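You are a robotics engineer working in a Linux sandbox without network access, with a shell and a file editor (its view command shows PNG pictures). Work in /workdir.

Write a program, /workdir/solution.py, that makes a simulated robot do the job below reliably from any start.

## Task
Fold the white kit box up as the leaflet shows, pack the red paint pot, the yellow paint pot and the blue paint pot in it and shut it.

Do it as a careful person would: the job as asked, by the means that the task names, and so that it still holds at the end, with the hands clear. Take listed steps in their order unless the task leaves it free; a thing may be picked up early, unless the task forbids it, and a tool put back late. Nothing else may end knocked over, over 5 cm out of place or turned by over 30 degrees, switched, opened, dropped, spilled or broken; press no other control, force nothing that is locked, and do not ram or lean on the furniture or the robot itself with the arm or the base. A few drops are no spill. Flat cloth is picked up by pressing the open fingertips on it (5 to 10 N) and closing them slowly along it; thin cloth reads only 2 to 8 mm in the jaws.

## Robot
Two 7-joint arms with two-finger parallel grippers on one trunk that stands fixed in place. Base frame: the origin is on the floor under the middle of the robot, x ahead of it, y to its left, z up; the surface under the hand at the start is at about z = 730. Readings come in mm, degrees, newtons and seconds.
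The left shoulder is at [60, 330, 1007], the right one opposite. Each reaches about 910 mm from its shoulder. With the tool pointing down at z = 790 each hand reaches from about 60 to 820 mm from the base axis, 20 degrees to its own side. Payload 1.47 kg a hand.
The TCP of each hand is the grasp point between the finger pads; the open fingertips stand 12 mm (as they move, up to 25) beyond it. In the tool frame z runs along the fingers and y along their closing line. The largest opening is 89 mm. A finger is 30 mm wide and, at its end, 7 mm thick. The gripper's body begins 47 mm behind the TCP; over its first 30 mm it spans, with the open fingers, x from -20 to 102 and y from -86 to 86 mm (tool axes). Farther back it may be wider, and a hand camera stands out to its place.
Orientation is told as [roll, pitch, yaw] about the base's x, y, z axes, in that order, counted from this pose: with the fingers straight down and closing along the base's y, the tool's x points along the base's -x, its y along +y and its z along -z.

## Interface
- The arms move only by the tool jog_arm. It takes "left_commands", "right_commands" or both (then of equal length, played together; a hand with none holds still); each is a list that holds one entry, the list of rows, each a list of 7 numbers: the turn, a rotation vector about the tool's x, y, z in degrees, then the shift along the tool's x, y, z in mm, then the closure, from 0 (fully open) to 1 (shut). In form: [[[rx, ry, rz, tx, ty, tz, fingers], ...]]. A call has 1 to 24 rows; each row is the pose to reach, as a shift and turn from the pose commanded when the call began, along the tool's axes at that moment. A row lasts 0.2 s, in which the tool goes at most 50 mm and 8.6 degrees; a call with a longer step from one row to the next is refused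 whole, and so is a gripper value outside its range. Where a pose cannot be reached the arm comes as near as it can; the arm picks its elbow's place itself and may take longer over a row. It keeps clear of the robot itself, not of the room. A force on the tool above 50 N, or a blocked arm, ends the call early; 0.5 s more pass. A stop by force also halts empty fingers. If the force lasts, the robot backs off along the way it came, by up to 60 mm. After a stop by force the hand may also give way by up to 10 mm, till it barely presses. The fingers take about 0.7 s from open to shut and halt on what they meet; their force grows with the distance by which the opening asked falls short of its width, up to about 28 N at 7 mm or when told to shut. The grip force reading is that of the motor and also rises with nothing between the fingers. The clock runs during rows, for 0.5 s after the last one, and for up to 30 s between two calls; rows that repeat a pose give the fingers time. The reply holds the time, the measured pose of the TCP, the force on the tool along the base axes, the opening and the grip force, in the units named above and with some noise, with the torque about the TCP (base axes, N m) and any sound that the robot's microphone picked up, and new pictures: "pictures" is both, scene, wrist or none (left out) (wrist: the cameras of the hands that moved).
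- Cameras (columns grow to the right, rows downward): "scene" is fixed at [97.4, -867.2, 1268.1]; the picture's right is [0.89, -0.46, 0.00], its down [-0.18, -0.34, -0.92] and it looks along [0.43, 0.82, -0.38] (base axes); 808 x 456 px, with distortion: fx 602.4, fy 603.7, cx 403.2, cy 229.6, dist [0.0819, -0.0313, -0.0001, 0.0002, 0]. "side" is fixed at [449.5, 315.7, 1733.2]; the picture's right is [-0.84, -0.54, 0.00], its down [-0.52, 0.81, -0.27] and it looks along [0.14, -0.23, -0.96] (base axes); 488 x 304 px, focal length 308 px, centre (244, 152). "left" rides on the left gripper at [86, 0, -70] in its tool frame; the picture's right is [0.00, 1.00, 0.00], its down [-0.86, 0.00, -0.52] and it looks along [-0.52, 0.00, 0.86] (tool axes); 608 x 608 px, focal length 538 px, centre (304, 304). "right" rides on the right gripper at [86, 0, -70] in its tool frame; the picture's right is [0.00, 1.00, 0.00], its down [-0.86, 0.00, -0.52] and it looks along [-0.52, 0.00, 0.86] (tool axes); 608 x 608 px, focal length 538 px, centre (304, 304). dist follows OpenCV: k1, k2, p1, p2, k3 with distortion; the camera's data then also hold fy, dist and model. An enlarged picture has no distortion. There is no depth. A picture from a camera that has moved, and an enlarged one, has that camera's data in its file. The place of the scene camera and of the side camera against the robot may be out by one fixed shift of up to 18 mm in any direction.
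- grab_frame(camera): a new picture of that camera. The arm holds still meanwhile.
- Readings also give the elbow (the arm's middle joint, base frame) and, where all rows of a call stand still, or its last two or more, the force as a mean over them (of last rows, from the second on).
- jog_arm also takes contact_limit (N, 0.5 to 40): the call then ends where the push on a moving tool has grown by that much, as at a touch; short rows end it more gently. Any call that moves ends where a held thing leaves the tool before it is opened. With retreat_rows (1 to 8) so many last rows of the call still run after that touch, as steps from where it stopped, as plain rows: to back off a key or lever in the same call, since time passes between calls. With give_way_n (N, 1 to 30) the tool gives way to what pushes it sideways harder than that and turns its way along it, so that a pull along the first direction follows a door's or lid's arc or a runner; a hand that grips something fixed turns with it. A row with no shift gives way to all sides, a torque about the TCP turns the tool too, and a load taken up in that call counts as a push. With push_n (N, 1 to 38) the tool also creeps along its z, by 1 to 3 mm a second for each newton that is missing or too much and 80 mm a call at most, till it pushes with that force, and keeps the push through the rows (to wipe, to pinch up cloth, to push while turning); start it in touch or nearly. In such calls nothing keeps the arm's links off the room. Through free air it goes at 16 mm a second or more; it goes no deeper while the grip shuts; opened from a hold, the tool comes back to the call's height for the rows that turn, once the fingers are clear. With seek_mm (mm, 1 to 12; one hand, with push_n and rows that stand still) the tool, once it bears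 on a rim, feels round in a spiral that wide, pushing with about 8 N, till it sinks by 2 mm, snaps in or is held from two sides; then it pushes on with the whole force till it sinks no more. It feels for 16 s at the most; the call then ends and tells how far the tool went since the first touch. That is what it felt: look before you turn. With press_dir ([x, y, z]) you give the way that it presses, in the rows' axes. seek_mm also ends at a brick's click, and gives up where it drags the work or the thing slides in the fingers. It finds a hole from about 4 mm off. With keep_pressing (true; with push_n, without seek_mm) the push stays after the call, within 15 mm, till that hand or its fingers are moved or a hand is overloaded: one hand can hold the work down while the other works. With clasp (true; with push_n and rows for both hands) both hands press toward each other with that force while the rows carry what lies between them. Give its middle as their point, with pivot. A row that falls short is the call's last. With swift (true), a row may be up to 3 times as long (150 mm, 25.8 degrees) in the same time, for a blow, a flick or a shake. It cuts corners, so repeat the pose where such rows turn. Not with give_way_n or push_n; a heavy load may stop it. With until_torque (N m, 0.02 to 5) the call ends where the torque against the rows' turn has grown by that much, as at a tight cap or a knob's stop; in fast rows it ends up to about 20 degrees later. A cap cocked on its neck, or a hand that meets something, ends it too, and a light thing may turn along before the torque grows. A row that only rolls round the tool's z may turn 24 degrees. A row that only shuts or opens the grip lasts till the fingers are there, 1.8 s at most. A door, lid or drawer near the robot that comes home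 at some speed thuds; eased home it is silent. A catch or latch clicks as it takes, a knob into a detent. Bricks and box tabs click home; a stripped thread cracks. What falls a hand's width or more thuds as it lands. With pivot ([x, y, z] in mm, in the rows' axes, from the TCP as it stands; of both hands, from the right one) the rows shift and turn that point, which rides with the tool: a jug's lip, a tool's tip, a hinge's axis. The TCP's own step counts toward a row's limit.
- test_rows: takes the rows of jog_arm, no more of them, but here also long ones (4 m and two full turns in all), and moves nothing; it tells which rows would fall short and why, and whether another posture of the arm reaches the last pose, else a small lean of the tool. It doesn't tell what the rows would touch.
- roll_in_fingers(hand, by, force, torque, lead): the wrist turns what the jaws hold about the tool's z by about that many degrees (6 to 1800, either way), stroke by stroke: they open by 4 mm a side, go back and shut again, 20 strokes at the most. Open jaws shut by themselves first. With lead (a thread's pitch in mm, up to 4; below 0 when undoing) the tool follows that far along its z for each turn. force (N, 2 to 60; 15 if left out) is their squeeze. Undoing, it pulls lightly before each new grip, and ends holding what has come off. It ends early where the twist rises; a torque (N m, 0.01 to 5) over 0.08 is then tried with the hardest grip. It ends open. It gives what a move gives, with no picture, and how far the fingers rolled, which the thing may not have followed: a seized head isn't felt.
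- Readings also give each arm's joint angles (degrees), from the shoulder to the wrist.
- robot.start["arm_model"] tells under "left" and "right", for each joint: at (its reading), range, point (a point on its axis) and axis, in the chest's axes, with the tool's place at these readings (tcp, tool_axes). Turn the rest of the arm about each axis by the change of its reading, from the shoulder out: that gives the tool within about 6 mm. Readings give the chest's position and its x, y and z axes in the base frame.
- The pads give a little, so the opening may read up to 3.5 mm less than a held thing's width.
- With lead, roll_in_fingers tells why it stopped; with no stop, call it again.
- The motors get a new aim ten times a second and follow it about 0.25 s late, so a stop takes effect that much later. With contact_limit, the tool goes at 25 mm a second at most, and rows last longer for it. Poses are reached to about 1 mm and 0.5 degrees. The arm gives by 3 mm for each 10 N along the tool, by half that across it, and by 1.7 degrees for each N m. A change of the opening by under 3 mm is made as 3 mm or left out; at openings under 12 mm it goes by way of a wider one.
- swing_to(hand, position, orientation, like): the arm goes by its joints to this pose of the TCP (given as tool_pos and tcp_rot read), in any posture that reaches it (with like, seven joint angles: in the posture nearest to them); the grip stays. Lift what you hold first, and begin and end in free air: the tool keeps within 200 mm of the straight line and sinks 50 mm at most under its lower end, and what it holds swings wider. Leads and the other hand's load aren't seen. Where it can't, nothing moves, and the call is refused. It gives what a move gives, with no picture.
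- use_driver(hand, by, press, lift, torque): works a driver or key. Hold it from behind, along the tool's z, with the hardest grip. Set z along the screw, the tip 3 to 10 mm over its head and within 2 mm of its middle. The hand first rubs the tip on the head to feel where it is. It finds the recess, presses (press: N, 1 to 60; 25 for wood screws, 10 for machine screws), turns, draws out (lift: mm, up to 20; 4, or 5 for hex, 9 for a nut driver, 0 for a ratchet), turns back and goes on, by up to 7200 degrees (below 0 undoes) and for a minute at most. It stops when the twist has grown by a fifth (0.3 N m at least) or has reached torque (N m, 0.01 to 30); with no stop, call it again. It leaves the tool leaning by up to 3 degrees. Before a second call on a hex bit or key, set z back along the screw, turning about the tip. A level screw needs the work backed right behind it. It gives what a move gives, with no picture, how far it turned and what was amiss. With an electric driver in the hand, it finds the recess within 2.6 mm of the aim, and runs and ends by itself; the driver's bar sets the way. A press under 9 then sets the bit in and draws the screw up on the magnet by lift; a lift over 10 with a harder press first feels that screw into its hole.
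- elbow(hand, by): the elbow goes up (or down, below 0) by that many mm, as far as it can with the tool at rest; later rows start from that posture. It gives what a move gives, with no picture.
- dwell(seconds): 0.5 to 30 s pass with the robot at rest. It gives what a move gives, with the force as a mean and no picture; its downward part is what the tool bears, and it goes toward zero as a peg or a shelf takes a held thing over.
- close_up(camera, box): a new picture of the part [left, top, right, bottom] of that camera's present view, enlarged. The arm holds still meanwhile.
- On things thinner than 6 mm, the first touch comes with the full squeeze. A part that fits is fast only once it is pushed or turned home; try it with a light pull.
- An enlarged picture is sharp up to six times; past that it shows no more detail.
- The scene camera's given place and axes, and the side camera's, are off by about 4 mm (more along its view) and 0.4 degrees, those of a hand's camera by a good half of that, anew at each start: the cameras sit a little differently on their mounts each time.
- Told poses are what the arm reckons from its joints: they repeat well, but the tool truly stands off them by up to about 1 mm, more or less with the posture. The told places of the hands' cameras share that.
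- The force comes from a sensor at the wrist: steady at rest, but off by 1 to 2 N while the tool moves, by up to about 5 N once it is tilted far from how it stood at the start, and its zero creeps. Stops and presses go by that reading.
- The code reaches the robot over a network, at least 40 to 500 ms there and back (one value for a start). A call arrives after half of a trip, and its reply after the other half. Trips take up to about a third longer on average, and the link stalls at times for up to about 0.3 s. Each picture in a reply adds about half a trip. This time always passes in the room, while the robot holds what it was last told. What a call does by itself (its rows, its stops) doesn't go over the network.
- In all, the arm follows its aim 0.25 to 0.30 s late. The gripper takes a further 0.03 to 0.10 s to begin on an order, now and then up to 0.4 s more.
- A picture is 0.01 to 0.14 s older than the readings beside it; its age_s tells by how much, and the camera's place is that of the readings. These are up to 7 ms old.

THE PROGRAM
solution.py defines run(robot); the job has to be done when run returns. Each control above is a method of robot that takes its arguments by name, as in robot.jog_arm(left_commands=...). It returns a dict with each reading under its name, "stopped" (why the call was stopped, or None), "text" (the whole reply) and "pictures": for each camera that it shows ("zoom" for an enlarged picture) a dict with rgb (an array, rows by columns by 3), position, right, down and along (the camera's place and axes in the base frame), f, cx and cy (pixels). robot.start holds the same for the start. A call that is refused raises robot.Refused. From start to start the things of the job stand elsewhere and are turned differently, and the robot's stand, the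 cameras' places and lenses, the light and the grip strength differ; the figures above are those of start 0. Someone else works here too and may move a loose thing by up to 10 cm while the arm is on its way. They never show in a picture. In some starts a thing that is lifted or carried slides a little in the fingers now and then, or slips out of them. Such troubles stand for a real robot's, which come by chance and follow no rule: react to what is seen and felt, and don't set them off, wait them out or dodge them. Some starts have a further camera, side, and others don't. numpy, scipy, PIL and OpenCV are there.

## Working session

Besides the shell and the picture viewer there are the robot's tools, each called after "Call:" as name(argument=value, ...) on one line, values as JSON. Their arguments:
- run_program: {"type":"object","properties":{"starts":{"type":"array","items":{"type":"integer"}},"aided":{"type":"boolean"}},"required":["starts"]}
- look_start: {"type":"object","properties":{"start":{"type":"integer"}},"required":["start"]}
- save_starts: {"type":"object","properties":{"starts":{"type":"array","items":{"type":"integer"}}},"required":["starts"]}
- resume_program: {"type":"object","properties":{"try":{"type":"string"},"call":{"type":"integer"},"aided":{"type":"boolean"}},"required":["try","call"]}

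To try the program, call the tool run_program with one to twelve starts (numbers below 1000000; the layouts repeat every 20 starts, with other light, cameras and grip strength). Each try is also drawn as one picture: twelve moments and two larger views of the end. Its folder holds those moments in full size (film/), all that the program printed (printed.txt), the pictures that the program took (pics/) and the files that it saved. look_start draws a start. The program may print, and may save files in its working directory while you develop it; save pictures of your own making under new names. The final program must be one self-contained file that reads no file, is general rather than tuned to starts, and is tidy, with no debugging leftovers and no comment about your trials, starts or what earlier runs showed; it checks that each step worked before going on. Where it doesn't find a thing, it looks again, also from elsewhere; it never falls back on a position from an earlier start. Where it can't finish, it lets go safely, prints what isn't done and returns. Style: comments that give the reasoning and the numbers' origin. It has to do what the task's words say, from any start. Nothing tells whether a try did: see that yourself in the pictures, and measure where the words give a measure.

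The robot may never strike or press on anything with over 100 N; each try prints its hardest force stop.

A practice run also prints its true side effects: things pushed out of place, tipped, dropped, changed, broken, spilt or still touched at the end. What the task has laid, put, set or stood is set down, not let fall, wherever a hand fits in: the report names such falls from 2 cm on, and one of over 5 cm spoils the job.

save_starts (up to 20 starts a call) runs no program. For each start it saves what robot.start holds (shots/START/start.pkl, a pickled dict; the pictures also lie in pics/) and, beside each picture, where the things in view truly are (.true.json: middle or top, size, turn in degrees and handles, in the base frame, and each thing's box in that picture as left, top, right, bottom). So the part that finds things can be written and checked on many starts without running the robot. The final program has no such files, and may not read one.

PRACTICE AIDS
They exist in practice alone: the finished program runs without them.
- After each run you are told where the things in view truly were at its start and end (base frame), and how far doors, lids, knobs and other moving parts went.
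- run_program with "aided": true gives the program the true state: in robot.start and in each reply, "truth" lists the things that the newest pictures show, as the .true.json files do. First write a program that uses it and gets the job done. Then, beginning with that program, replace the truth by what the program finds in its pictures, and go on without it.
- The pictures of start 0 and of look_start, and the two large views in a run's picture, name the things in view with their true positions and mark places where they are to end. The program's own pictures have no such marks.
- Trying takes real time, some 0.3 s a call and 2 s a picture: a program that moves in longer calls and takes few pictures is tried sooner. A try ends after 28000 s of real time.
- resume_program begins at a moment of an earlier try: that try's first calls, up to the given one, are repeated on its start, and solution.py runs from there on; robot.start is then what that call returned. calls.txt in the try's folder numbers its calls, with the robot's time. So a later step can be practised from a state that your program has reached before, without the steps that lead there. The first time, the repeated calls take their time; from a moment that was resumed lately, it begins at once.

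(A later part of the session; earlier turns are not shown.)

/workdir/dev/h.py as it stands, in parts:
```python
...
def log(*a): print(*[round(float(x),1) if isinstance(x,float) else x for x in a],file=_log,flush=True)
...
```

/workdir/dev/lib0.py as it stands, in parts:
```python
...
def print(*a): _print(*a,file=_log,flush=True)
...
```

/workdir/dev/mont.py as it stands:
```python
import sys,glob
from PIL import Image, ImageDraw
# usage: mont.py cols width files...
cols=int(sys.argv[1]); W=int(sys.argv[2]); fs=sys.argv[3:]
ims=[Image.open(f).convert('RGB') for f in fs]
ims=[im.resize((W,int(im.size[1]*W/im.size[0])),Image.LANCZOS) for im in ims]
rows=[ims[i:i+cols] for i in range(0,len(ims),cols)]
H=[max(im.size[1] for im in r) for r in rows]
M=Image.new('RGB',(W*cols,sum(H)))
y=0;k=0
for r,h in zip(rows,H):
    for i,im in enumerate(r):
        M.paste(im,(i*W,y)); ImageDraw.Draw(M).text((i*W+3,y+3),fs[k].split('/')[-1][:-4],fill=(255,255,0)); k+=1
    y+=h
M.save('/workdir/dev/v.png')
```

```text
truly, at the end (base frame, mm): white kit box middle [470.0, 28.0, 731.0], turned 1.0 degrees; red paint pot middle [517.0, 58.0, 747.0], turned 170.0 degrees; white kit box inside top [470.0, 30.0, 733.0], turned 1.0 degrees; yellow paint pot middle [422.0, 57.0, 747.0], turned 98.0 degrees; blue paint pot middle [471.0, 5.0, 747.0], turned 115.0 degrees; white kit box left front ear middle [404.0, -57.0, 758.0], turned to 89.6 degrees (shut 90.0, open 0.0); white kit box wall top middle [471.0, -55.0, 785.0], turned to 88.0 degrees (shut 90.0, open 0.0); white kit box front wall middle [471.0, -59.0, 758.0], turned to 89.5 degrees (shut 90.0, open 0.0); white kit box inner wall middle [471.0, -52.0, 759.0], turned to 91.2 degrees (shut 90.0, open 0.0); white kit box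 lid flap middle [471.0, -47.0, 756.0], turned to 85.2 degrees (shut 90.0, open 0.0); white kit box left side middle [373.0, 26.0, 758.0], turned to 89.7 degrees (shut 90.0, open 0.0); white kit box left lid wing middle [381.0, 31.0, 761.0], turned to 98.4 degrees (shut 90.0, open 0.0); white kit box lid middle [470.0, 35.0, 781.0], turned to 94.5 degrees (shut 90.0, open 0.0); white kit box right front ear middle [539.0, -54.0, 758.0], turned to 89.6 degrees (shut 90.0, open 0.0); white kit box left back ear middle [401.0, 110.0, 758.0], turned to 89.5 degrees (shut 90.0, open 0.0); white kit box right lid wing middle [559.0, 34.0, 761.0], turned to 98.4 degrees (shut 90.0, open 0.0)
truly, parts that move: white kit box left side turns from 90 (shut) to 0 (open) degrees: 0 at the start, 0 to 143.8 on the way, 89.7 at the end; white kit box left back ear turns from 90 (shut) to 0 (open) degrees: 0 at the start, -21 to 168.2 on the way, 89.5 at the end; white kit box left front ear turns from 90 (shut) to 0 (open) degrees: -0 at the start, -21 to 170.4 on the way, 89.6 at the end; white kit box back wall turns from 90 (shut) to 0 (open) degrees: -0 at the start, -0.1 to 90.5 on the way, 87.8 at the end; white kit box front wall turns from 90 (shut) to 0 (open) degrees: -0 at the start, -0.1 to 91 on the way, 89.5 at the end; white kit box wall top turns from 90 (shut) to 0 (open) degrees: -0 at the start, -0 to 89.5 on the way, 88 at the end; white kit box left lid wing turns from 90 (shut) to 0 (open) degrees: 0 at the start, 0 to 172 on the way, 98.4 at the end; white kit box inner wall turns from 90 (shut) to 0 (open) degrees: -0 at the start, -0 to 125.4 on the way, 91.2 at the end

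start 9: the program ran to its end; ended at 965 s after 422 calls; force stops 0; side effects: none; picture: runs/039_start9/film.png
truly, at the start (base frame, mm): white kit box middle [519.0, 236.0, 731.0], turned 0.0 degrees; red paint pot middle [467.0, -87.0, 744.0], turned 96.0 degrees; white kit box inside top [519.0, 238.0, 733.0], turned 0.0 degrees; yellow paint pot middle [624.0, -29.0, 744.0], turned -147.0 degrees; blue paint pot middle [646.0, -115.0, 744.0], turned -120.0 degrees; white kit box left side middle [396.0, 236.0, 731.0], turned to 0.0 degrees (shut 90.0, open 0.0); white kit box left back ear middle [396.0, 348.0, 731.0], turned to 0.0 degrees (shut 90.0, open 0.0); white kit box back wall middle [519.0, 349.0, 731.0], turned to -0.0 degrees (shut 90.0, open 0.0); white kit box left front ear middle [396.0, 123.0, 731.0], turned to -0.0 degrees (shut 90.0, open 0.0); white kit box front wall middle [519.0, 123.0, 731.0], turned to -0.0 degrees (shut 90.0, open 0.0); white kit box right side middle [642.0, 236.0, 731.0], turned to 0.0 degrees (shut 90.0, open 0.0); white kit box left lid wing middle [406.0, 461.0, 731.0], turned to 0.0 degrees (shut 90.0, open 0.0); white kit box lid middle [519.0, 457.0, 731.0], turned to 0.0 degrees (shut 90.0, open 0.0); white kit box wall top middle [519.0, 93.0, 731.0], turned to -0.0 degrees (shut 90.0, open 0.0); white kit box right back ear middle [642.0, 348.0, 731.0], turned to 0.0 degrees (shut 90.0, open 0.0); white kit box inner wall middle [519.0, 63.0, 731.0], turned to -0.0 degrees (shut 90.0, open 0.0)
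truly, at the end (base frame, mm): white kit box middle [430.0, 26.0, 731.0], turned 0.0 degrees; red paint pot middle [479.0, 56.0, 747.0], turned 87.0 degrees; white kit box inside top [430.0, 28.0, 733.0], turned 0.0 degrees; yellow paint pot middle [384.0, 54.0, 747.0], turned -156.0 degrees; blue paint pot middle [432.0, 2.0, 747.0], turned -129.0 degrees; white kit box left front ear middle [364.0, -58.0, 758.0], turned to 89.6 degrees (shut 90.0, open 0.0); white kit box wall top middle [431.0, -57.0, 785.0], turned to 88.4 degrees (shut 90.0, open 0.0); white kit box front wall middle [431.0, -60.0, 758.0], turned to 89.5 degrees (shut 90.0, open 0.0); white kit box inner wall middle [431.0, -53.0, 759.0], turned to 90.8 degrees (shut 90.0, open 0.0); white kit box lid flap middle [431.0, -49.0, 756.0], turned to 85.2 degrees (shut 90.0, open 0.0); white kit box left side middle [334.0, 26.0, 758.0], turned to 89.7 degrees (shut 90.0, open 0.0); white kit box left lid wing middle [341.0, 30.0, 761.0], turned to 96.5 degrees (shut 90.0, open 0.0); white kit box lid middle [430.0, 33.0, 781.0], turned to 94.5 degrees (shut 90.0, open 0.0); white kit box right front ear middle [498.0, -56.0, 758.0], turned to 89.6 degrees (shut 90.0, open 0.0); white kit box left back ear middle [362.0, 109.0, 758.0], turned to 89.5 degrees (shut 90.0, open 0.0); white kit box right lid wing middle [520.0, 32.0, 761.0], turned to 96.8 degrees (shut 90.0, open 0.0)
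truly, parts that move: white kit box left side turns from 90 (shut) to 0 (open) degrees: 0 at the start, 0 to 144 on the way, 89.7 at the end; white kit box left back ear turns from 90 (shut) to 0 (open) degrees: 0 at the start, -21.6 to 169.9 on the way, 89.5 at the end; white kit box back wall turns from 90 (shut) to 0 (open) degrees: -0 at the start, -0.3 to 90.5 on the way, 87.8 at the end; white kit box left front ear turns from 90 (shut) to 0 (open) degrees: -0 at the start, -21.6 to 167.7 on the way, 89.6 at the end; white kit box front wall turns from 90 (shut) to 0 (open) degrees: -0 at the start, -0.1 to 90.9 on the way, 89.5 at the end; white kit box right side turns from 90 (shut) to 0 (open) degrees: 0 at the start, 0 to 141.4 on the way, 89.7 at the end; white kit box left lid wing turns from 90 (shut) to 0 (open) degrees: 0 at the start, 0 to 167.6 on the way, 96.5 at the end; white kit box lid turns from 90 (shut) to 0 (open) degrees: 0 at the start, -0.9 to 94.5 on the way, 94.5 at the end

start 11: the program ran to its end; ended at 860 s after 419 calls; force stops 0; side effects: none; picture: runs/039_start11/film.png
truly, at the start (base frame, mm): white kit box middle [514.0, 169.0, 731.0], turned 4.0 degrees; red paint pot middle [410.0, -97.0, 744.0], turned -21.0 degrees; white kit box inside top [514.0, 171.0, 733.0], turned 4.0 degrees; yellow paint pot middle [524.0, -170.0, 744.0], turned 107.0 degrees; blue paint pot middle [613.0, -211.0, 744.0], turned -79.0 degrees; white kit box left side middle [391.0, 161.0, 731.0], turned to 0.0 degrees (shut 90.0, open 0.0); white kit box inner wall middle [525.0, -3.0, 731.0], turned to -0.0 degrees (shut 90.0, open 0.0); white kit box left front ear middle [399.0, 49.0, 731.0], turned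 to -0.0 degrees (shut 90.0, open 0.0); white kit box left back ear middle [384.0, 274.0, 731.0], turned to 0.0 degrees (shut 90.0, open 0.0); white kit box front wall middle [521.0, 56.0, 731.0], turned to -0.0 degrees (shut 90.0, open 0.0); white kit box back wall middle [507.0, 282.0, 731.0], turned to -0.0 degrees (shut 90.0, open 0.0); white kit box wall top middle [523.0, 26.0, 731.0], turned to -0.0 degrees (shut 90.0, open 0.0); white kit box right side middle [637.0, 177.0, 731.0], turned to 0.0 degrees (shut 90.0, open 0.0); white kit box left lid wing middle [387.0, 386.0, 731.0], turned to 0.0 degrees (shut 90.0, open 0.0); white kit box right front ear middle [644.0, 65.0, 731.0], turned to -0.0 degrees (shut 90.0, open 0.0); white kit box right back ear middle [630.0, 289.0, 731.0], turned to 0.0 degrees (shut 90.0, open 0.0)
truly, at the end (base frame, mm): white kit box middle [468.0, 28.0, 731.0], turned 1.0 degrees; red paint pot middle [514.0, 57.0, 747.0], turned -30.0 degrees; white kit box inside top [468.0, 30.0, 733.0], turned 1.0 degrees; yellow paint pot middle [420.0, 57.0, 747.0], turned 100.0 degrees; blue paint pot middle [468.0, 5.0, 747.0], turned -79.0 degrees; white kit box left front ear middle [402.0, -56.0, 758.0], turned to 89.6 degrees (shut 90.0, open 0.0); white kit box wall top middle [469.0, -56.0, 785.0], turned to 88.3 degrees (shut 90.0, open 0.0); white kit box front wall middle [469.0, -59.0, 758.0], turned to 89.5 degrees (shut 90.0, open 0.0); white kit box inner wall middle [469.0, -52.0, 759.0], turned to 91.0 degrees (shut 90.0, open 0.0); white kit box lid flap middle [469.0, -47.0, 756.0], turned to 85.1 degrees (shut 90.0, open 0.0); white kit box left side middle [371.0, 27.0, 758.0], turned to 89.7 degrees (shut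 90.0, open 0.0); white kit box left lid wing middle [378.0, 31.0, 761.0], turned to 95.8 degrees (shut 90.0, open 0.0); white kit box lid middle [468.0, 35.0, 781.0], turned to 94.5 degrees (shut 90.0, open 0.0); white kit box right front ear middle [536.0, -55.0, 758.0], turned to 89.6 degrees (shut 90.0, open 0.0); white kit box left back ear middle [399.0, 111.0, 758.0], turned to 89.5 degrees (shut 90.0, open 0.0); white kit box right lid wing middle [557.0, 34.0, 761.0], turned to 96.5 degrees (shut 90.0, open 0.0)
truly, parts that move: white kit box left side turns from 90 (shut) to 0 (open) degrees: 0 at the start, 0 to 143.5 on the way, 89.7 at the end; white kit box inner wall turns from 90 (shut) to 0 (open) degrees: -0 at the start, -0 to 126.1 on the way, 91 at the end; white kit box left front ear turns from 90 (shut) to 0 (open) degrees: -0 at the start, -20.3 to 169.1 on the way, 89.6 at the end; white kit box left back ear turns from 90 (shut) to 0 (open) degrees: 0 at the start, -20.3 to 169.9 on the way, 89.5 at the end; white kit box front wall turns from 90 (shut) to 0 (open) degrees: -0 at the start, -0.1 to 90.9 on the way, 89.5 at the end; white kit box back wall turns from 90 (shut) to 0 (open) degrees: -0 at the start, -0.2 to 90.5 on the way, 87.8 at the end; white kit box wall top turns from 90 (shut) to 0 (open) degrees: -0 at the start, -0.1 to 90 on the way, 88.3 at the end; white kit box right side turns from 90 (shut) to 0 (open) degrees: 0 at the start, 0 to 141.7 on the way, 89.7 at the end

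start 14: the program ran to its end; ended at 507 s after 229 calls; force stops 1, the hardest at 51 N; side effects: kit box is still touched; kit box front is still touched; kit box inner is still touched; picture: runs/039_start14/film.png
truly, at the start (base frame, mm): white kit box middle [524.0, 119.0, 731.0], turned -23.0 degrees; red paint pot middle [532.0, -328.0, 744.0], turned -108.0 degrees; white kit box inside top [525.0, 121.0, 733.0], turned -23.0 degrees; yellow paint pot middle [434.0, -267.0, 744.0], turned -64.0 degrees; blue paint pot middle [610.0, -185.0, 744.0], turned 52.0 degrees; white kit box front wall middle [480.0, 15.0, 731.0], turned to -0.0 degrees (shut 90.0, open 0.0); white kit box left side middle [411.0, 167.0, 731.0], turned to 0.0 degrees (shut 90.0, open 0.0); white kit box left front ear middle [367.0, 63.0, 731.0], turned to -0.0 degrees (shut 90.0, open 0.0); white kit box wall top middle [469.0, -13.0, 731.0], turned to -0.0 degrees (shut 90.0, open 0.0); white kit box inner wall middle [457.0, -40.0, 731.0], turned to -0.0 degrees (shut 90.0, open 0.0); white kit box back wall middle [569.0, 224.0, 731.0], turned to -0.0 degrees (shut 90.0, open 0.0); white kit box left back ear middle [455.0, 271.0, 731.0], turned to 0.0 degrees (shut 90.0, open 0.0); white kit box right front ear middle [594.0, -32.0, 731.0], turned to -0.0 degrees (shut 90.0, open 0.0); white kit box right side middle [638.0, 71.0, 731.0], turned to 0.0 degrees (shut 90.0, open 0.0); white kit box right back ear middle [682.0, 175.0, 731.0], turned to 0.0 degrees (shut 90.0, open 0.0); white kit box lid middle [611.0, 323.0, 731.0], turned to 0.0 degrees (shut 90.0, open 0.0)
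truly, at the end (base frame, mm): white kit box middle [465.0, 190.0, 731.0], turned 4.0 degrees; red paint pot middle [532.0, -328.0, 744.0], turned -108.0 degrees; white kit box inside top [465.0, 191.0, 733.0], turned 4.0 degrees; yellow paint pot middle [434.0, -267.0, 744.0], turned -64.0 degrees; blue paint pot middle [610.0, -185.0, 744.0], turned 52.0 degrees; white kit box wall top middle [471.0, 105.0, 788.0], turned to 14.6 degrees (shut 90.0, open 0.0); white kit box inner wall middle [469.0, 131.0, 782.0], turned to 94.8 degrees (shut 90.0, open 0.0); white kit box front wall middle [471.0, 104.0, 758.0], turned to 91.2 degrees (shut 90.0, open 0.0); white kit box back wall middle [457.0, 303.0, 731.0], turned to 0.0 degrees (shut 90.0, open 0.0); white kit box left back ear middle [391.0, 267.0, 759.0], turned to 91.9 degrees (shut 90.0, open 0.0); white kit box right front ear middle [541.0, 117.0, 761.0], turned to 99.4 degrees (shut 90.0, open 0.0); white kit box right back ear middle [529.0, 278.0, 761.0], turned to 89.7 degrees (shut 90.0, open 0.0); white kit box left front ear middle [401.0, 111.0, 759.0], turned to 109.3 degrees (shut 90.0, open 0.0); white kit box left side middle [368.0, 182.0, 758.0], turned to 87.8 degrees (shut 90.0, open 0.0); white kit box right side middle [564.0, 197.0, 758.0], turned to 84.1 degrees (shut 90.0, open 0.0); white kit box lid middle [449.0, 410.0, 731.0], turned to -0.0 degrees (shut 90.0, open 0.0)
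truly, parts that move: white kit box front wall turns from 90 (shut) to 0 (open) degrees: -0 at the start, -0.2 to 91.5 on the way, 91.2 at the end; white kit box left side turns from 90 (shut) to 0 (open) degrees: 0 at the start, 0 to 143.4 on the way, 87.8 at the end; white kit box left front ear turns from 90 (shut) to 0 (open) degrees: -0 at the start, -20.1 to 170.4 on the way, 109.3 at the end; white kit box wall top turns from 90 (shut) to 0 (open) degrees: -0 at the start, -2.7 to 18 on the way, 14.6 at the end; white kit box inner wall turns from 90 (shut) to 0 (open) degrees: -0 at the start, -0 to 94.8 on the way, 94.8 at the end; white kit box back wall turns from 90 (shut) to 0 (open) degrees: -0 at the start, -0 to 0.3 on the way, 0 at the end; white kit box left back ear turns from 90 (shut) to 0 (open) degrees: 0 at the start, -20.1 to 170.8 on the way, 91.9 at the end; white kit box right front ear turns from 90 (shut) to 0 (open) degrees: -0 at the start, -13.4 to 165.9 on the way, 99.4 at the end
Could not fold and lock the front wall: the fingers have not got under the front flap.
Could not fold and lock the front wall: the fingers have not got under the front flap.
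Could not fold and lock the front wall: the right arm stopped: stopped in row 8 (right hand): the force on the tool passed its limit at 51 N (the readings are from after the stop); the commanded pose is now the measured one.

start 15: the program ran to its end; ended at 827 s after 405 calls; force stops 0; side effects: none; picture: runs/039_start15/film.png
truly, at the start (base frame, mm): white kit box middle [594.0, 122.0, 731.0], turned 5.0 degrees; red paint pot middle [793.0, -90.0, 744.0], turned -156.0 degrees; white kit box inside top [594.0, 124.0, 733.0], turned 5.0 degrees; yellow paint pot middle [568.0, -201.0, 744.0], turned -22.0 degrees; blue paint pot middle [661.0, -135.0, 744.0], turned -7.0 degrees; white kit box left back ear middle [462.0, 224.0, 731.0], turned to 0.0 degrees (shut 90.0, open 0.0); white kit box left lid wing middle [464.0, 337.0, 731.0], turned to 0.0 degrees (shut 90.0, open 0.0); white kit box back wall middle [585.0, 235.0, 731.0], turned to -0.0 degrees (shut 90.0, open 0.0); white kit box lid middle [576.0, 343.0, 731.0], turned to 0.0 degrees (shut 90.0, open 0.0); white kit box left side middle [471.0, 112.0, 731.0], turned to 0.0 degrees (shut 90.0, open 0.0); white kit box lid flap middle [568.0, 446.0, 731.0], turned to 0.0 degrees (shut 90.0, open 0.0); white kit box right back ear middle [708.0, 244.0, 731.0], turned to 0.0 degrees (shut 90.0, open 0.0); white kit box right lid wing middle [688.0, 355.0, 731.0], turned to 0.0 degrees (shut 90.0, open 0.0); white kit box left front ear middle [481.0, 0.0, 731.0], turned to -0.0 degrees (shut 90.0, open 0.0); white kit box right side middle [717.0, 132.0, 731.0], turned to 0.0 degrees (shut 90.0, open 0.0); white kit box front wall middle [603.0, 9.0, 731.0], turned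 to -0.0 degrees (shut 90.0, open 0.0)
truly, at the end (base frame, mm): white kit box middle [519.0, 27.0, 731.0], turned 1.0 degrees; red paint pot middle [567.0, 57.0, 747.0], turned -160.0 degrees; white kit box inside top [519.0, 29.0, 733.0], turned 1.0 degrees; yellow paint pot middle [474.0, 55.0, 747.0], turned -23.0 degrees; blue paint pot middle [521.0, 5.0, 747.0], turned -11.0 degrees; white kit box left front ear middle [454.0, -58.0, 758.0], turned to 89.6 degrees (shut 90.0, open 0.0); white kit box wall top middle [521.0, -56.0, 785.0], turned to 88.3 degrees (shut 90.0, open 0.0); white kit box front wall middle [521.0, -60.0, 758.0], turned to 89.5 degrees (shut 90.0, open 0.0); white kit box inner wall middle [521.0, -52.0, 759.0], turned to 91.0 degrees (shut 90.0, open 0.0); white kit box lid flap middle [521.0, -48.0, 756.0], turned to 85.4 degrees (shut 90.0, open 0.0); white kit box left side middle [423.0, 25.0, 758.0], turned to 89.6 degrees (shut 90.0, open 0.0); white kit box left lid wing middle [430.0, 30.0, 761.0], turned to 98.5 degrees (shut 90.0, open 0.0); white kit box lid middle [519.0, 34.0, 782.0], turned to 94.3 degrees (shut 90.0, open 0.0); white kit box right front ear middle [589.0, -55.0, 758.0], turned to 89.6 degrees (shut 90.0, open 0.0); white kit box left back ear middle [450.0, 109.0, 758.0], turned to 89.5 degrees (shut 90.0, open 0.0); white kit box right lid wing middle [608.0, 34.0, 761.0], turned to 98.0 degrees (shut 90.0, open 0.0)
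truly, parts that move: white kit box left back ear turns from 90 (shut) to 0 (open) degrees: 0 at the start, -12.4 to 168.5 on the way, 89.5 at the end; white kit box left lid wing turns from 90 (shut) to 0 (open) degrees: 0 at the start, 0 to 172 on the way, 98.5 at the end; white kit box back wall turns from 90 (shut) to 0 (open) degrees: -0 at the start, -0.1 to 90.5 on the way, 87.8 at the end; white kit box lid turns from 90 (shut) to 0 (open) degrees: 0 at the start, -1 to 94.3 on the way, 94.3 at the end; white kit box left side turns from 90 (shut) to 0 (open) degrees: 0 at the start, 0 to 140.7 on the way, 89.6 at the end; white kit box lid flap turns from 90 (shut) to 0 (open) degrees: 0 at the start, 0 to 104.3 on the way, 85.4 at the end; white kit box right back ear turns from 90 (shut) to 0 (open) degrees: 0 at the start, -14.1 to 167 on the way, 89.5 at the end; white kit box right lid wing turns from 90 (shut) to 0 (open) degrees: 0 at the start, 0 to 171.6 on the way, 98 at the end

start 18: the program ran to its end; ended at 517 s after 234 calls; force stops 2, the hardest at 53 N; side effects: kit box is still touched; kit box inner is still touched; picture: runs/039_start18/film.png
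truly, at the start (base frame, mm): white kit box middle [546.0, 56.0, 731.0], turned -10.0 degrees; red paint pot middle [594.0, -247.0, 744.0], turned 129.0 degrees; white kit box inside top [547.0, 57.0, 733.0], turned -10.0 degrees; yellow paint pot middle [733.0, -272.0, 744.0], turned 36.0 degrees; blue paint pot middle [443.0, -221.0, 744.0], turned 90.0 degrees; white kit box left side middle [425.0, 77.0, 731.0], turned to 0.0 degrees (shut 90.0, open 0.0); white kit box left back ear middle [444.0, 188.0, 731.0], turned to 0.0 degrees (shut 90.0, open 0.0); white kit box left front ear middle [406.0, -34.0, 731.0], turned to -0.0 degrees (shut 90.0, open 0.0); white kit box back wall middle [566.0, 167.0, 731.0], turned to -0.0 degrees (shut 90.0, open 0.0); white kit box front wall middle [527.0, -56.0, 731.0], turned to -0.0 degrees (shut 90.0, open 0.0); white kit box wall top middle [522.0, -85.0, 731.0], turned to -0.0 degrees (shut 90.0, open 0.0); white kit box inner wall middle [517.0, -114.0, 731.0], turned to -0.0 degrees (shut 90.0, open 0.0); white kit box right side middle [668.0, 35.0, 731.0], turned to 0.0 degrees (shut 90.0, open 0.0); white kit box left lid wing middle [474.0, 296.0, 731.0], turned to 0.0 degrees (shut 90.0, open 0.0); white kit box lid middle [584.0, 274.0, 731.0], turned to 0.0 degrees (shut 90.0, open 0.0); white kit box right back ear middle [687.0, 146.0, 731.0], turned to 0.0 degrees (shut 90.0, open 0.0)
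truly, at the end (base frame, mm): white kit box middle [464.0, 187.0, 731.0], turned 0.0 degrees; red paint pot middle [594.0, -247.0, 744.0], turned 129.0 degrees; white kit box inside top [464.0, 189.0, 733.0], turned 0.0 degrees; yellow paint pot middle [733.0, -272.0, 744.0], turned 36.0 degrees; blue paint pot middle [443.0, -221.0, 744.0], turned 90.0 degrees; white kit box inner wall middle [464.0, 85.0, 779.0], turned to 87.2 degrees (shut 90.0, open 0.0); white kit box right front ear middle [531.0, 104.0, 758.0], turned to 90.6 degrees (shut 90.0, open 0.0); white kit box front wall middle [464.0, 81.0, 749.0], turned to 40.6 degrees (shut 90.0, open 0.0); white kit box wall top middle [464.0, 60.0, 770.0], turned to 37.6 degrees (shut 90.0, open 0.0); white kit box back wall middle [464.0, 301.0, 732.0], turned to 0.1 degrees (shut 90.0, open 0.0); white kit box left back ear middle [397.0, 270.0, 758.0], turned to 92.0 degrees (shut 90.0, open 0.0); white kit box right back ear middle [531.0, 272.0, 758.0], turned to 87.9 degrees (shut 90.0, open 0.0); white kit box left front ear middle [397.0, 105.0, 758.0], turned to 90.9 degrees (shut 90.0, open 0.0); white kit box right side middle [560.0, 187.0, 758.0], turned to 90.4 degrees (shut 90.0, open 0.0); white kit box left side middle [368.0, 188.0, 758.0], turned to 90.3 degrees (shut 90.0, open 0.0); white kit box lid middle [464.0, 409.0, 732.0], turned to -0.2 degrees (shut 90.0, open 0.0)
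truly, parts that move: white kit box left side turns from 90 (shut) to 0 (open) degrees: 0 at the start, 0 to 142 on the way, 90.3 at the end; white kit box left back ear turns from 90 (shut) to 0 (open) degrees: 0 at the start, -15.9 to 171.8 on the way, 92 at the end; white kit box left front ear turns from 90 (shut) to 0 (open) degrees: -0 at the start, -15.9 to 169.7 on the way, 90.9 at the end; white kit box back wall turns from 90 (shut) to 0 (open) degrees: -0 at the start, -0.5 to 2.4 on the way, 0.1 at the end; white kit box front wall turns from 90 (shut) to 0 (open) degrees: -0 at the start, -0.1 to 90.9 on the way, 40.6 at the end; white kit box wall top turns from 90 (shut) to 0 (open) degrees: -0 at the start, -0 to 60.6 on the way, 37.6 at the end; white kit box inner wall turns from 90 (shut) to 0 (open) degrees: -0 at the start, -0 to 124.1 on the way, 87.2 at the end; white kit box right side turns from 90 (shut) to 0 (open) degrees: 0 at the start, 0 to 143.5 on the way, 90.4 at the end
Could not fold and lock the front wall: the right arm stopped: stopped in row 4 (right hand): the force on the tool passed its limit at 50 N (the readings are from after the stop); the commanded pose is now the measured one.
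Could not fold and lock the front wall: the box has been moved.
Could not fold and lock the front wall: the right arm stopped: stopped in row 2 (right hand): the force on the tool passed its limit at 53 N (the readings are from after the stop); the commanded pose is now the measured one.

start 19: the program ran to its end; ended at 965 s after 428 calls; force stops 0; side effects: none; picture: runs/039_start19/film.png
truly, at the start (base frame, mm): white kit box middle [550.0, 205.0, 731.0], turned -8.0 degrees; red paint pot middle [594.0, -119.0, 744.0], turned -5.0 degrees; white kit box inside top [550.0, 207.0, 733.0], turned -8.0 degrees; yellow paint pot middle [692.0, -222.0, 744.0], turned -132.0 degrees; blue paint pot middle [710.0, -22.0, 744.0], turned 99.0 degrees; white kit box left side middle [428.0, 223.0, 731.0], turned to 0.0 degrees (shut 90.0, open 0.0); white kit box left front ear middle [412.0, 111.0, 731.0], turned to -0.0 degrees (shut 90.0, open 0.0); white kit box left back ear middle [444.0, 334.0, 731.0], turned to 0.0 degrees (shut 90.0, open 0.0); white kit box inner wall middle [525.0, 34.0, 731.0], turned to -0.0 degrees (shut 90.0, open 0.0); white kit box front wall middle [534.0, 93.0, 731.0], turned to -0.0 degrees (shut 90.0, open 0.0); white kit box wall top middle [530.0, 63.0, 731.0], turned to -0.0 degrees (shut 90.0, open 0.0); white kit box back wall middle [566.0, 317.0, 731.0], turned to -0.0 degrees (shut 90.0, open 0.0); white kit box left lid wing middle [470.0, 443.0, 731.0], turned to 0.0 degrees (shut 90.0, open 0.0); white kit box right side middle [672.0, 188.0, 731.0], turned to 0.0 degrees (shut 90.0, open 0.0); white kit box right front ear middle [656.0, 76.0, 731.0], turned to -0.0 degrees (shut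 90.0, open 0.0); white kit box lid middle [581.0, 424.0, 731.0], turned to 0.0 degrees (shut 90.0, open 0.0)
truly, at the end (base frame, mm): white kit box middle [515.0, 31.0, 731.0], turned 1.0 degrees; red paint pot middle [562.0, 60.0, 747.0], turned -13.0 degrees; white kit box inside top [515.0, 33.0, 733.0], turned 1.0 degrees; yellow paint pot middle [469.0, 59.0, 747.0], turned -129.0 degrees; blue paint pot middle [516.0, 9.0, 747.0], turned 90.0 degrees; white kit box left front ear middle [449.0, -53.0, 758.0], turned to 89.6 degrees (shut 90.0, open 0.0); white kit box wall top middle [516.0, -52.0, 785.0], turned to 88.7 degrees (shut 90.0, open 0.0); white kit box front wall middle [516.0, -55.0, 758.0], turned to 89.5 degrees (shut 90.0, open 0.0); white kit box inner wall middle [516.0, -48.0, 759.0], turned to 90.6 degrees (shut 90.0, open 0.0); white kit box lid flap middle [516.0, -44.0, 756.0], turned to 85.2 degrees (shut 90.0, open 0.0); white kit box left side middle [419.0, 30.0, 758.0], turned to 89.7 degrees (shut 90.0, open 0.0); white kit box left lid wing middle [426.0, 35.0, 761.0], turned to 99.1 degrees (shut 90.0, open 0.0); white kit box lid middle [515.0, 38.0, 781.0], turned to 94.5 degrees (shut 90.0, open 0.0); white kit box right front ear middle [584.0, -51.0, 758.0], turned to 89.6 degrees (shut 90.0, open 0.0); white kit box left back ear middle [447.0, 114.0, 758.0], turned to 89.5 degrees (shut 90.0, open 0.0); white kit box right lid wing middle [604.0, 37.0, 761.0], turned to 99.2 degrees (shut 90.0, open 0.0)
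truly, parts that move: white kit box left side turns from 90 (shut) to 0 (open) degrees: 0 at the start, 0 to 144.3 on the way, 89.7 at the end; white kit box left front ear turns from 90 (shut) to 0 (open) degrees: -0 at the start, -22.5 to 168.6 on the way, 89.6 at the end; white kit box left back ear turns from 90 (shut) to 0 (open) degrees: 0 at the start, -22.4 to 169.2 on the way, 89.5 at the end; white kit box inner wall turns from 90 (shut) to 0 (open) degrees: -0 at the start, -0 to 124.2 on the way, 90.6 at the end; white kit box front wall turns from 90 (shut) to 0 (open) degrees: -0 at the start, -0.1 to 90.9 on the way, 89.5 at the end; white kit box wall top turns from 90 (shut) to 0 (open) degrees: -0 at the start, -0 to 90.4 on the way, 88.7 at the end; white kit box back wall turns from 90 (shut) to 0 (open) degrees: -0 at the start, -0.3 to 90.5 on the way, 87.8 at the end; white kit box left lid wing turns from 90 (shut) to 0 (open) degrees: 0 at the start, -0.2 to 171.9 on the way, 99.1 at the end
```

```bash
cd /workdir; for s in 4 14; do echo "== $s"; awk '/STEP 8/{f=1} f' runs/039_start$s/log.txt | grep -v "square_sides\|press<hold" | cut -c1-130 | head -52; done
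```

```text
== 4
STEP 8 fold and lock the front wall call 162 t 347.8
 163 r watch<approach [   0.1 -140.5  282.8] F [ 0.6 -0.6  1.5] w 88.7 q [104  58 -86] 
 164 l approach<hold [ 0.5 58.7 85.2] F [-0.4 -0.1  0.3] w 0.0 q [129  57 -43] 
LOOK 165 (513.0,187.0,1.3) NS=76 FS=73 NBE=89 FBE=91 NFE=95 FFE=97 err [0.4 0.9] -0.2 
 166 l hold<fold_front [ 1.  48.8 10.2] F [-0.3  0.   0.6] w 0.0 q [128  56 -53] 
LOOK 169 (513.0,187.0,1.0) NS=76 FS=73 NBE=89 FBE=91 NFE=95 FFE=97 err [0.7 0.8] 0.1 
LOOK 179 (513.0,187.0,1.0) NS=86 FS=83 NBE=89 FBE=91 NFE=95 FFE=97 err [0.2 0.3] 0.1 NS:86 FS:82 
 180 r feel_floor<prise_front [   0.7 -172.8   90.8] F [ 0.1  0.5 -0.2] w 0.0 q [102  52 -64] 
 181 r feel_floor<prise_front [   1.1 -172.9    9.4] F [ 0.3  0.5 -0.1] w 0.0 q [103  43 -67] 
 182 r feel_floor<prise_front [   1.5 -172.1    4.1] F [-1.6 -1.1  4.6] w 0.0 q [103  42 -67] 
 183 r feel_floor<prise_front [   0.5 -219.9    8.7] F [ 0.2  0.3 -0.2] w 0.0 q [110  39 -71] 
 184 r load<prise_front [   0.4 -219.6    1.6] F [ 0.3  0.3 -0.2] w 0.0 q [110  39 -71] 
 185 r load<prise_front [   0.7 -211.9    1.5] F [-0.2 -3.2  0.6] w 0.0 q [109  40 -71] 
 186 r load<prise_front [   0.7 -211.8    1.5] F [-1.  -9.4  1.1] w 0.0 q [108  40 -70] 
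 187 r prise_front<fold_front [   0.4 -183.9   49.9] F [ 1.8 -7.1  6.4] w 0.0 q [105  46 -66] 
 188 r prise_front<fold_front [   0.5 -225.4   61.3] F [ 0.1  0.2 -0.1] w 0.0 q [111  45 -69] 
 189 r roll_over<fold_front [  36.1 -212.     8.6] F [ 0.6 -0.4  1.6] w 0.0 q [110  48 -37] 
 190 r roll_over<fold_front [  41.2 -188.8   23.7] F [ -1.6 -16.3  12.2] w 0.0 q [109  47 -33] 
 191 r roll_over<fold_front [  35.6 -211.4   18.2] F [ 1.  -0.4  1.5] w 0.0 q [111  48 -36] 
TROUBLE the fingers have not got under the front flap
 192 l unpress<let_go [ 1.6 49.3 18.7] F [-0.3  0.   0.3] w 0.0 q [128  56 -52] 
 193 l let_go<<module> [-0.7 84.3 79.3] F [-0.1 -0.3  0.3] w 0.0 q [129  59 -46] 
 194 r let_go<<module> [  35.2 -254.6   74.1] F [ 0.6 -0.6  1.5] w 0.0 q [115  53 -33] 
STEP 8 fold and lock the front wall call 194 t 410.6
 195 r watch<approach [   0.3 -141.3  282.8] F [ 0.5 -0.4  1.6] w 88.3 q [105  55 -83] 
 196 l approach<hold [ 1.  58.7 86. ] F [-0.3  0.1  0.6] w 0.0 q [129  58 -43] 
LOOK 197 (513.0,188.0,2.3) NS=86 FS=83 NBE=89 FBE=91 NFE=95 FFE=97 err [-0.1 -0. ] -0.1 FW:0 WT:29 IW:-1 
 198 l hold<fold_front [ 1.6 48.3 10.7] F [-0.4 -0.1  0.5] w 0.0 q [128  56 -53] 
LOOK 201 (513.0,188.0,2.3) NS=86 FS=83 NBE=89 FBE=91 NFE=95 FFE=97 WT=29 IW=-1 err [-0.1 -0.1] -0.1 
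LOOK 202 (513.0,188.0,2.3) NS=86 FS=83 NBE=89 FBE=91 NFE=95 FFE=97 WT=29 IW=-1 err [-0.1 -0.1] -0.1 
 203 r feel_floor<prise_front [   0.1 -172.5   91.2] F [-0.1  0.4 -0.5] w 0.0 q [101  52 -63] 
 204 r feel_floor<prise_front [   1.3 -173.     9.4] F [0.8 0.6 1. ] w 0.0 q [103  42 -66] 
 205 r feel_floor<prise_front [   1.4 -172.9    4.4] F [-1.2 -1.7  5.1] w 0.0 q [103  42 -66] 
 206 r feel_floor<prise_front [   0.6 -218.7    8.6] F [ 0.   0.4 -0.2] w 0.0 q [110  39 -71] 
 207 r load<prise_front [   0.9 -219.4    1.9] F [ 0.   0.4 -0.3] w 0.0 q [110  38 -71] 
 208 r load<prise_front [   1.3 -210.6    1.9] F [ 0.5 -2.   0. ] w 0.0 q [108  39 -70] 
 209 r load<prise_front [   1.4 -209.9    3.2] F [ 0.9 -9.8  1.9] w 0.0 q [108  40 -69] 
 210 r prise_front<fold_front [  -4.1 -180.4   44.8] F [ 1.5 -3.3  0.4] w 0.0 q [105  45 -65] 
 211 r prise_front<fold_front [   0.4 -225.1   60.8] F [ 0.2  0.1 -0.2] w 0.0 q [110  45 -69] 
 212 r roll_over<fold_front [  35.5 -210.3    8.6] F [ 0.5 -0.5  1.6] w 0.0 q [109  47 -36] 
 213 r roll_over<fold_front [  42.  -187.7   24.9] F [ -1.5 -17.2  12.9] w 0.0 q [107  46 -32] 
 214 r roll_over<fold_front [  36.2 -209.9   19.2] F [ 0.4 -0.4  1.4] w 0.0 q [109  48 -35] 
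TROUBLE the fingers have not got under the front flap
 215 l unpress<let_go [ 1.7 48.1 18.6] F [-0.4  0.1  0.2] w 0.0 q [128  56 -52] 
 216 l let_go<<module> [-0.5 83.5 79.4] F [-0.2  0.2  0.1] w 0.0 q [129  59 -46] 
 217 r let_go<<module> [  35.3 -252.7   74.1] F [ 0.4 -0.5  1.7] w 0.0 q [113  52 -32] 
STEP 8 fold and lock the front wall call 217 t 454.9
 218 r watch<approach [   0.1 -140.7  283.6] F [ 0.3 -0.3  1.3] w 88.7 q [104  56 -84] 
 219 l approach<hold [ 1.1 58.7 85.9] F [-0.2  0.4  0.5] w 0.0 q [130  56 -42] 
LOOK 220 (513.0,189.0,3.5) NS=86 FS=83 NBE=89 FBE=91 NFE=95 FFE=97 WT=29 IW=-1 err [-0.2 -0.5] -0.1 FW:1 WT:28 IW:-2 
 221 l hold<fold_front [ 0.8 48.  10.9] F [-0.3  0.5  0.5] w 0.0 q [129  55 -53] 
LOOK 224 (513.0,189.0,3.5) NS=86 FS=83 NBE=89 FBE=91 NFE=95 FFE=97 WT=28 IW=-2 err [-0.1 -0.4] -0.1 
== 14
STEP 8 fold and lock the front wall call 151 t 342.9
 152 r watch<approach [   0.  -141.1  282. ] F [0.4 0.4 0.4] w 88.3 q [116  50 -79] 
 153 l approach<hold [-0.3 60.3 85.2] F [0.1 0.6 0. ] w 0.0 q [141  46 -37] 
LOOK 154 (462.0,186.0,0.3) NS=76 FS=75 NBE=92 FBE=90 NFE=98 FFE=95 err [-1.2  0.6] 0.0 
 155 l hold<fold_front [-0.4 49.8 10.5] F [-0.1  0.5 -0.1] w 0.0 q [140  37 -48] 
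LOOK 158 (462.0,186.0,0.3) NS=76 FS=75 NBE=92 FBE=90 NFE=98 FFE=95 err [-0.9  0.6] 0.1 
LOOK 168 (462.0,186.0,0.3) NS=85 FS=84 NBE=92 FBE=90 NFE=98 FFE=95 err [-1.5  0.3] 0.0 NS:85 FS:83 
 169 r feel_floor<prise_front [  -0.6 -174.1   89.8] F [0.2 0.6 0.8] w 0.0 q [113  48 -43] 
 170 r feel_floor<prise_front [  -1.4 -174.1    8.5] F [0.3 0.2 1.1] w 0.0 q [115  37 -40] 
 171 r feel_floor<prise_front [  -0.8 -173.6    2.8] F [-0.8 -0.4  4.1] w 0.0 q [115  36 -40] 
 172 r feel_floor<prise_front [  -1.2 -220.3    8.7] F [0.2 0.2 0.8] w 0.0 q [122  34 -44] 
 173 r load<prise_front [  -0.9 -220.5    0. ] F [0.7 0.6 1.5] w 0.0 q [122  33 -44] 
 174 r load<prise_front [  -1.5 -213.1    0.1] F [-1.6 -3.4  3. ] w 0.0 q [121  34 -43] 
 175 r load<prise_front [  -1.6 -213.     0.2] F [ -0.3 -10.3   5.2] w 0.0 q [120  34 -42] 
 176 r prise_front<fold_front [  -1.3 -185.3   47.4] F [-0.9 -8.6 10.8] w 0.0 q [116  41 -42] 
 177 r prise_front<fold_front [  -1.1 -225.9   60.4] F [0.1 0.3 0.7] w 0.0 q [122  41 -47] 
 178 r roll_over<fold_front [  34.  -214.2    6.4] F [0.  0.3 0.7] w 0.0 q [124  26 -34] 
 179 r roll_over<fold_front [  38.2 -188.1   19.7] F [ -2.8 -15.4  10.9] w 0.0 q [122  26 -29] 
 180 r roll_over<fold_front [  33.2 -213.9   16.5] F [0.3 0.1 0.6] w 0.0 q [125  27 -32] 
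TROUBLE the fingers have not got under the front flap
 181 l unpress<let_go [ 0.  50.2 18.3] F [ 0.   0.5 -0.5] w 0.0 q [140  38 -47] 
 182 l let_go<<module> [-2.6 85.5 79.1] F [ 0.1  0.6 -0.5] w 0.0 q [141  47 -40] 
 183 r let_go<<module> [  34.  -256.9   71.5] F [0.2 0.1 0.5] w 0.0 q [129  36 -28] 
STEP 8 fold and lock the front wall call 183 t 411.1
 184 r watch<approach [   0.  -141.   282.2] F [0.1 0.1 0.6] w 88.8 q [117  50 -79] 
 185 l approach<hold [-0.1 60.6 85. ] F [ 0.6  0.5 -0.6] w 0.0 q [141  46 -37] 
LOOK 186 (462.0,187.0,1.8) NS=85 FS=84 NBE=92 FBE=90 NFE=98 FFE=95 err [-1.   0.4] -0.1 FW:1 WT:29 IW:-1 
 187 l hold<fold_front [ 0.1 49.6 10.1] F [ 0.1  0.5 -0.3] w 0.0 q [140  37 -48] 
LOOK 190 (462.0,187.0,1.8) NS=85 FS=84 NBE=92 FBE=90 NFE=98 FFE=95 WT=29 IW=-1 err [-1.2  0.5] -0.1 
LOOK 191 (462.0,187.0,1.8) NS=85 FS=84 NBE=92 FBE=90 NFE=98 FFE=95 WT=29 IW=-1 err [-1.2  0.5] -0.1 
 192 r feel_floor<prise_front [  -0.2 -174.5   90.7] F [0.5 0.1 0.9] w 0.0 q [112  49 -42] 
 193 r feel_floor<prise_front [  -1.1 -173.9    8.3] F [0.8 0.2 1.7] w 0.0 q [114  38 -38] 
 194 r feel_floor<prise_front [  -1.  -174.2    3. ] F [-0.5 -1.1  5.3] w 0.0 q [114  38 -38] 
 195 r feel_floor<prise_front [  -1.5 -219.9    8.2] F [0.3 0.2 0.8] w 0.0 q [121  35 -42] 
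 196 r load<prise_front [  -1.1 -221.     0.5] F [0.3 0.2 0.9] w 0.0 q [121  34 -42] 
 197 r load<prise_front [  -1.  -211.5    0.3] F [-0.3 -2.2  1.3] w 0.0 q [119  35 -41] 
 198 r load<prise_front [  -1.4 -211.3    0.6] F [ 0.5 -8.3  2.7] w 0.0 q [119  35 -41] 
 199 r prise_front<fold_front [  -1.9 -181.    45. ] F [ 2.6 -3.6  2.1] w 0.0 q [115  42 -40] 
 200 r prise_front<fold_front [  -1.3 -225.7   60.4] F [0.4 0.4 0.4] w 0.0 q [121  42 -46] 
 201 r roll_over<fold_front [  34.3 -212.6    6. ] F [0.2 0.4 0.8] w 0.0 q [123  24 -28] 
 202 r roll_over<fold_front [  38.6 -187.4   20.4] F [ -2.5 -16.3  11.4] w 0.0 q [122  23 -23] 
 203 r roll_over<fold_front [  34.1 -212.6   16.4] F [0.  0.5 0.6] w 0.0 q [124  25 -27] 
TROUBLE the fingers have not got under the front flap
 204 l unpress<let_go [ 0.  50.1 18. ] F [ 0.3  0.5 -0.7] w 0.0 q [141  38 -47] 
 205 l let_go<<module> [-0.7 85.1 78.6] F [ 0.3  0.6 -0.5] w 0.0 q [141  47 -40] 
 206 r let_go<<module> [  33.9 -255.1   72. ] F [0.2 0.3 0.5] w 0.0 q [128  35 -25] 
STEP 8 fold and lock the front wall call 206 t 457.5
 207 r watch<approach [  -0.4 -140.7  282.2] F [0.2 0.4 0.3] w 88.3 q [115  51 -80] 
 208 l approach<hold [-0.9 59.5 84.7] F [ 0.1  0.7 -0.4] w 0.0 q [142  45 -36] 
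LOOK 209 (462.0,188.0,3.3) NS=85 FS=84 NBE=92 FBE=90 NFE=98 FFE=95 WT=29 IW=-1 err [-1.4  0.2] -0.1 FW:1 WT:28 IW:-1 
 210 l hold<fold_front [-0.5 49.9 10.5] F [ 0.2  0.9 -0.4] w 0.0 q [141  36 -49] 
LOOK 213 (462.0,188.0,3.3) NS=85 FS=84 NBE=92 FBE=90 NFE=98 FFE=95 WT=28 IW=-1 err [-1.2  0.4] -0.1 
```

```bash
cd /workdir; for d in runs/03[89]_start*; do echo -n "$(basename $d) "; python3 - $d <<'E'
import sys,re
L=[l for l in open(sys.argv[1]+'/log.txt')]
def g(l):
    m=re.findall(r'\[([^\]]*)\]',l); return ' '.join(m[0].split())+' F '+' '.join(m[1].split())
i=[k for k,l in enumerate(L) if 'prise_front<fold' in l][0]
print(g(L[i-1]),'|',g(L[i]),'|',g(L[i+2]),'|',g(L[i+3]))
E
done; python3 dev/mont.py 3 500 runs/039_start4/film/0[89]* runs/039_start4/film/1*; ls runs/039_start4/film
```

```text
038_start0 1.7 -211.9 1. F -1. -9.8 4.3 | 0. -185.1 48. F 1.6 -9.7 10.1 | 35.9 -212.8 5.7 F -0.3 -0.4 0.1 | 35.7 -177.4 15.8 F -0.8 -1.6 -0.1
038_start10 1.2 -213.5 0.2 F -1.3 -9.5 6.2 | -0.1 -185.9 47.5 F 1.1 -9.6 10.7 | 36.2 -215. 5.4 F -0.3 0. 0.3 | 36.3 -179.8 16.3 F 0.1 -1.4 -0.1
038_start12 1. -212.3 0.2 F 0.3 -10.7 3. | 0.5 -183.6 48.4 F 1.3 -7.9 7.6 | 35.8 -212.8 5.8 F 1.4 -0.4 -2.3 | 36.6 -177.1 16.9 F 1.1 -1.9 -2.8
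038_start13 -0.1 -212.1 0.1 F -1.2 -9.2 4.9 | -0.2 -184.4 47.7 F 0.5 -8.4 9.1 | 35.1 -213.5 5.4 F 0.2 0.7 -0.4 | 35.2 -177.8 15.1 F 0.4 -0.5 -1.1
038_start16 0.7 -212.7 0.3 F -1.6 8. 3.7 | 0.1 -183.1 48.6 F 0.4 8.4 10.5 | 35.4 -214.3 6.1 F -0.2 -0.2 0.2 | 36. -179. 16.4 F 0.2 1.2 -0.5
038_start17 1.3 -213.1 0.2 F -1.2 -10.1 1.4 | 0.5 -183.9 48.9 F 2.6 -7.5 7.2 | 35.2 -213.6 6.5 F 0.2 -0.3 0.1 | 35.6 -178.1 16.9 F 0.6 -1.3 -0.5
038_start3 0.8 -212.5 0.3 F 0.3 -8.9 2.8 | 0. -184.2 48.1 F 2.8 -8. 9.3 | 35.4 -213.6 6.3 F -1.6 0.1 0.6 | 34.9 -177.4 16.6 F -1.6 -1.5 0.4
038_start8 0.3 -212. 0.5 F -0.6 -10.1 2.3 | 0. -183.4 48.7 F 1. -8.9 8.3 | 35.1 -214.8 7.1 F 0.5 -1.2 -0.7 | 35.1 -178.3 17.2 F 0.3 -2.1 -1.3
039_start1 039_start11 -1.2 -212.8 0.2 F 0.3 -8.7 1.5 | -1.3 -184. 48.3 F 0.5 -7.6 8.2 | 34.4 -215.4 6.8 F -0.4 0.8 -0.9 | 34.7 -179.4 16.8 F -0.1 -0.6 -0.9
039_start14 -1.6 -213. 0.2 F -0.3 -10.3 5.2 | -1.3 -185.3 47.4 F -0.9 -8.6 10.8 | 34. -214.2 6.4 F 0. 0.3 0.7 | 38.2 -188.1 19.7 F -2.8 -15.4 10.9
039_start15 -0.1 -212.7 0.6 F -0.8 -11.1 5.2 | -0.2 -185.1 47.8 F 0.9 -10.7 10.8 | 34.4 -214.1 5.1 F -0.1 -1.4 0.2 | 33.8 -178.4 15.9 F 0.3 -3. 0.1
039_start16 1.1 -212.6 0.3 F -0.6 10.1 3.8 | 0.6 -183.6 47.9 F 0.8 8.9 11.3 | 35. -214.8 5.5 F -0.3 -0.2 -0.2 | 35. -179.3 15.7 F -0.2 1.3 -0.7
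039_start18 1. -212.4 0.5 F 0. -9.3 4.5 | -0.6 -184.5 47.9 F 2. -9.3 10.1 | 35.2 -214.8 6.3 F 0.5 -0.2 0. | 35.2 -178.4 16. F 0.1 -1.6 -0.7
039_start19 -1.1 -213.3 0.4 F 0.4 -9.4 3.1 | -1. -184.9 48. F 0.3 -8.7 8.6 | 34. -214.7 6.6 F 0.4 -0.4 -0.3 | 34.8 -179.2 16.9 F 0.3 -1.3 -0.2
039_start2 -1.4 -212.2 0.6 F -0.4 -10.3 2.8 | -1.3 -185.5 47.8 F -0.8 -8.7 8.3 | 33.4 -214.2 6.3 F 0.3 0. 0.3 | 37.6 -188.1 19.4 F -2.6 -16.8 10.9
039_start4 0.7 -211.8 1.5 F -1. -9.4 1.1 | 0.4 -183.9 49.9 F 1.8 -7.1 6.4 | 36.1 -212. 8.6 F 0.6 -0.4 1.6 | 41.2 -188.8 23.7 F -1.6 -16.3 12.2
039_start5 0.5 -213.6 1.2 F 0.5 -7.7 3.3 | -0. -185.4 48.9 F 1. -8.1 9.9 | 34.5 -215. 6.9 F -0.4 0.6 0.6 | 35. -180. 17. F -0.2 -1. 0.
039_start7 -0.8 -212.3 0.5 F -1.8 -10.6 5. | -0.9 -184.7 48. F -0.2 -9.4 10.5 | 34.1 -213.7 6.3 F -0.1 -0.6 -0.2 | 33.7 -178.3 16. F -0.2 -1. -0.7
039_start9 0.3 -211.9 0.2 F 0.4 -10.2 1.5 | -0. -183.4 48.5 F 1.6 -8.6 8.3 | 35. -213.3 6.6 F -1.2 -0.2 0.5 | 35.2 -177.6 16.6 F -1.5 -1.5 0.
00_0s.png
01_27s.png
02_52s.png
03_77s.png
04_110s.png
05_137s.png
06_165s.png
07_206s.png
08_266s.png
09_334s.png
10_416s.png
11_494s.pngTraceback (most recent call last):
  File "<stdin>", line 6, in <module>
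  File "<stdin>", line 4, in g
IndexError: list index out of range
```

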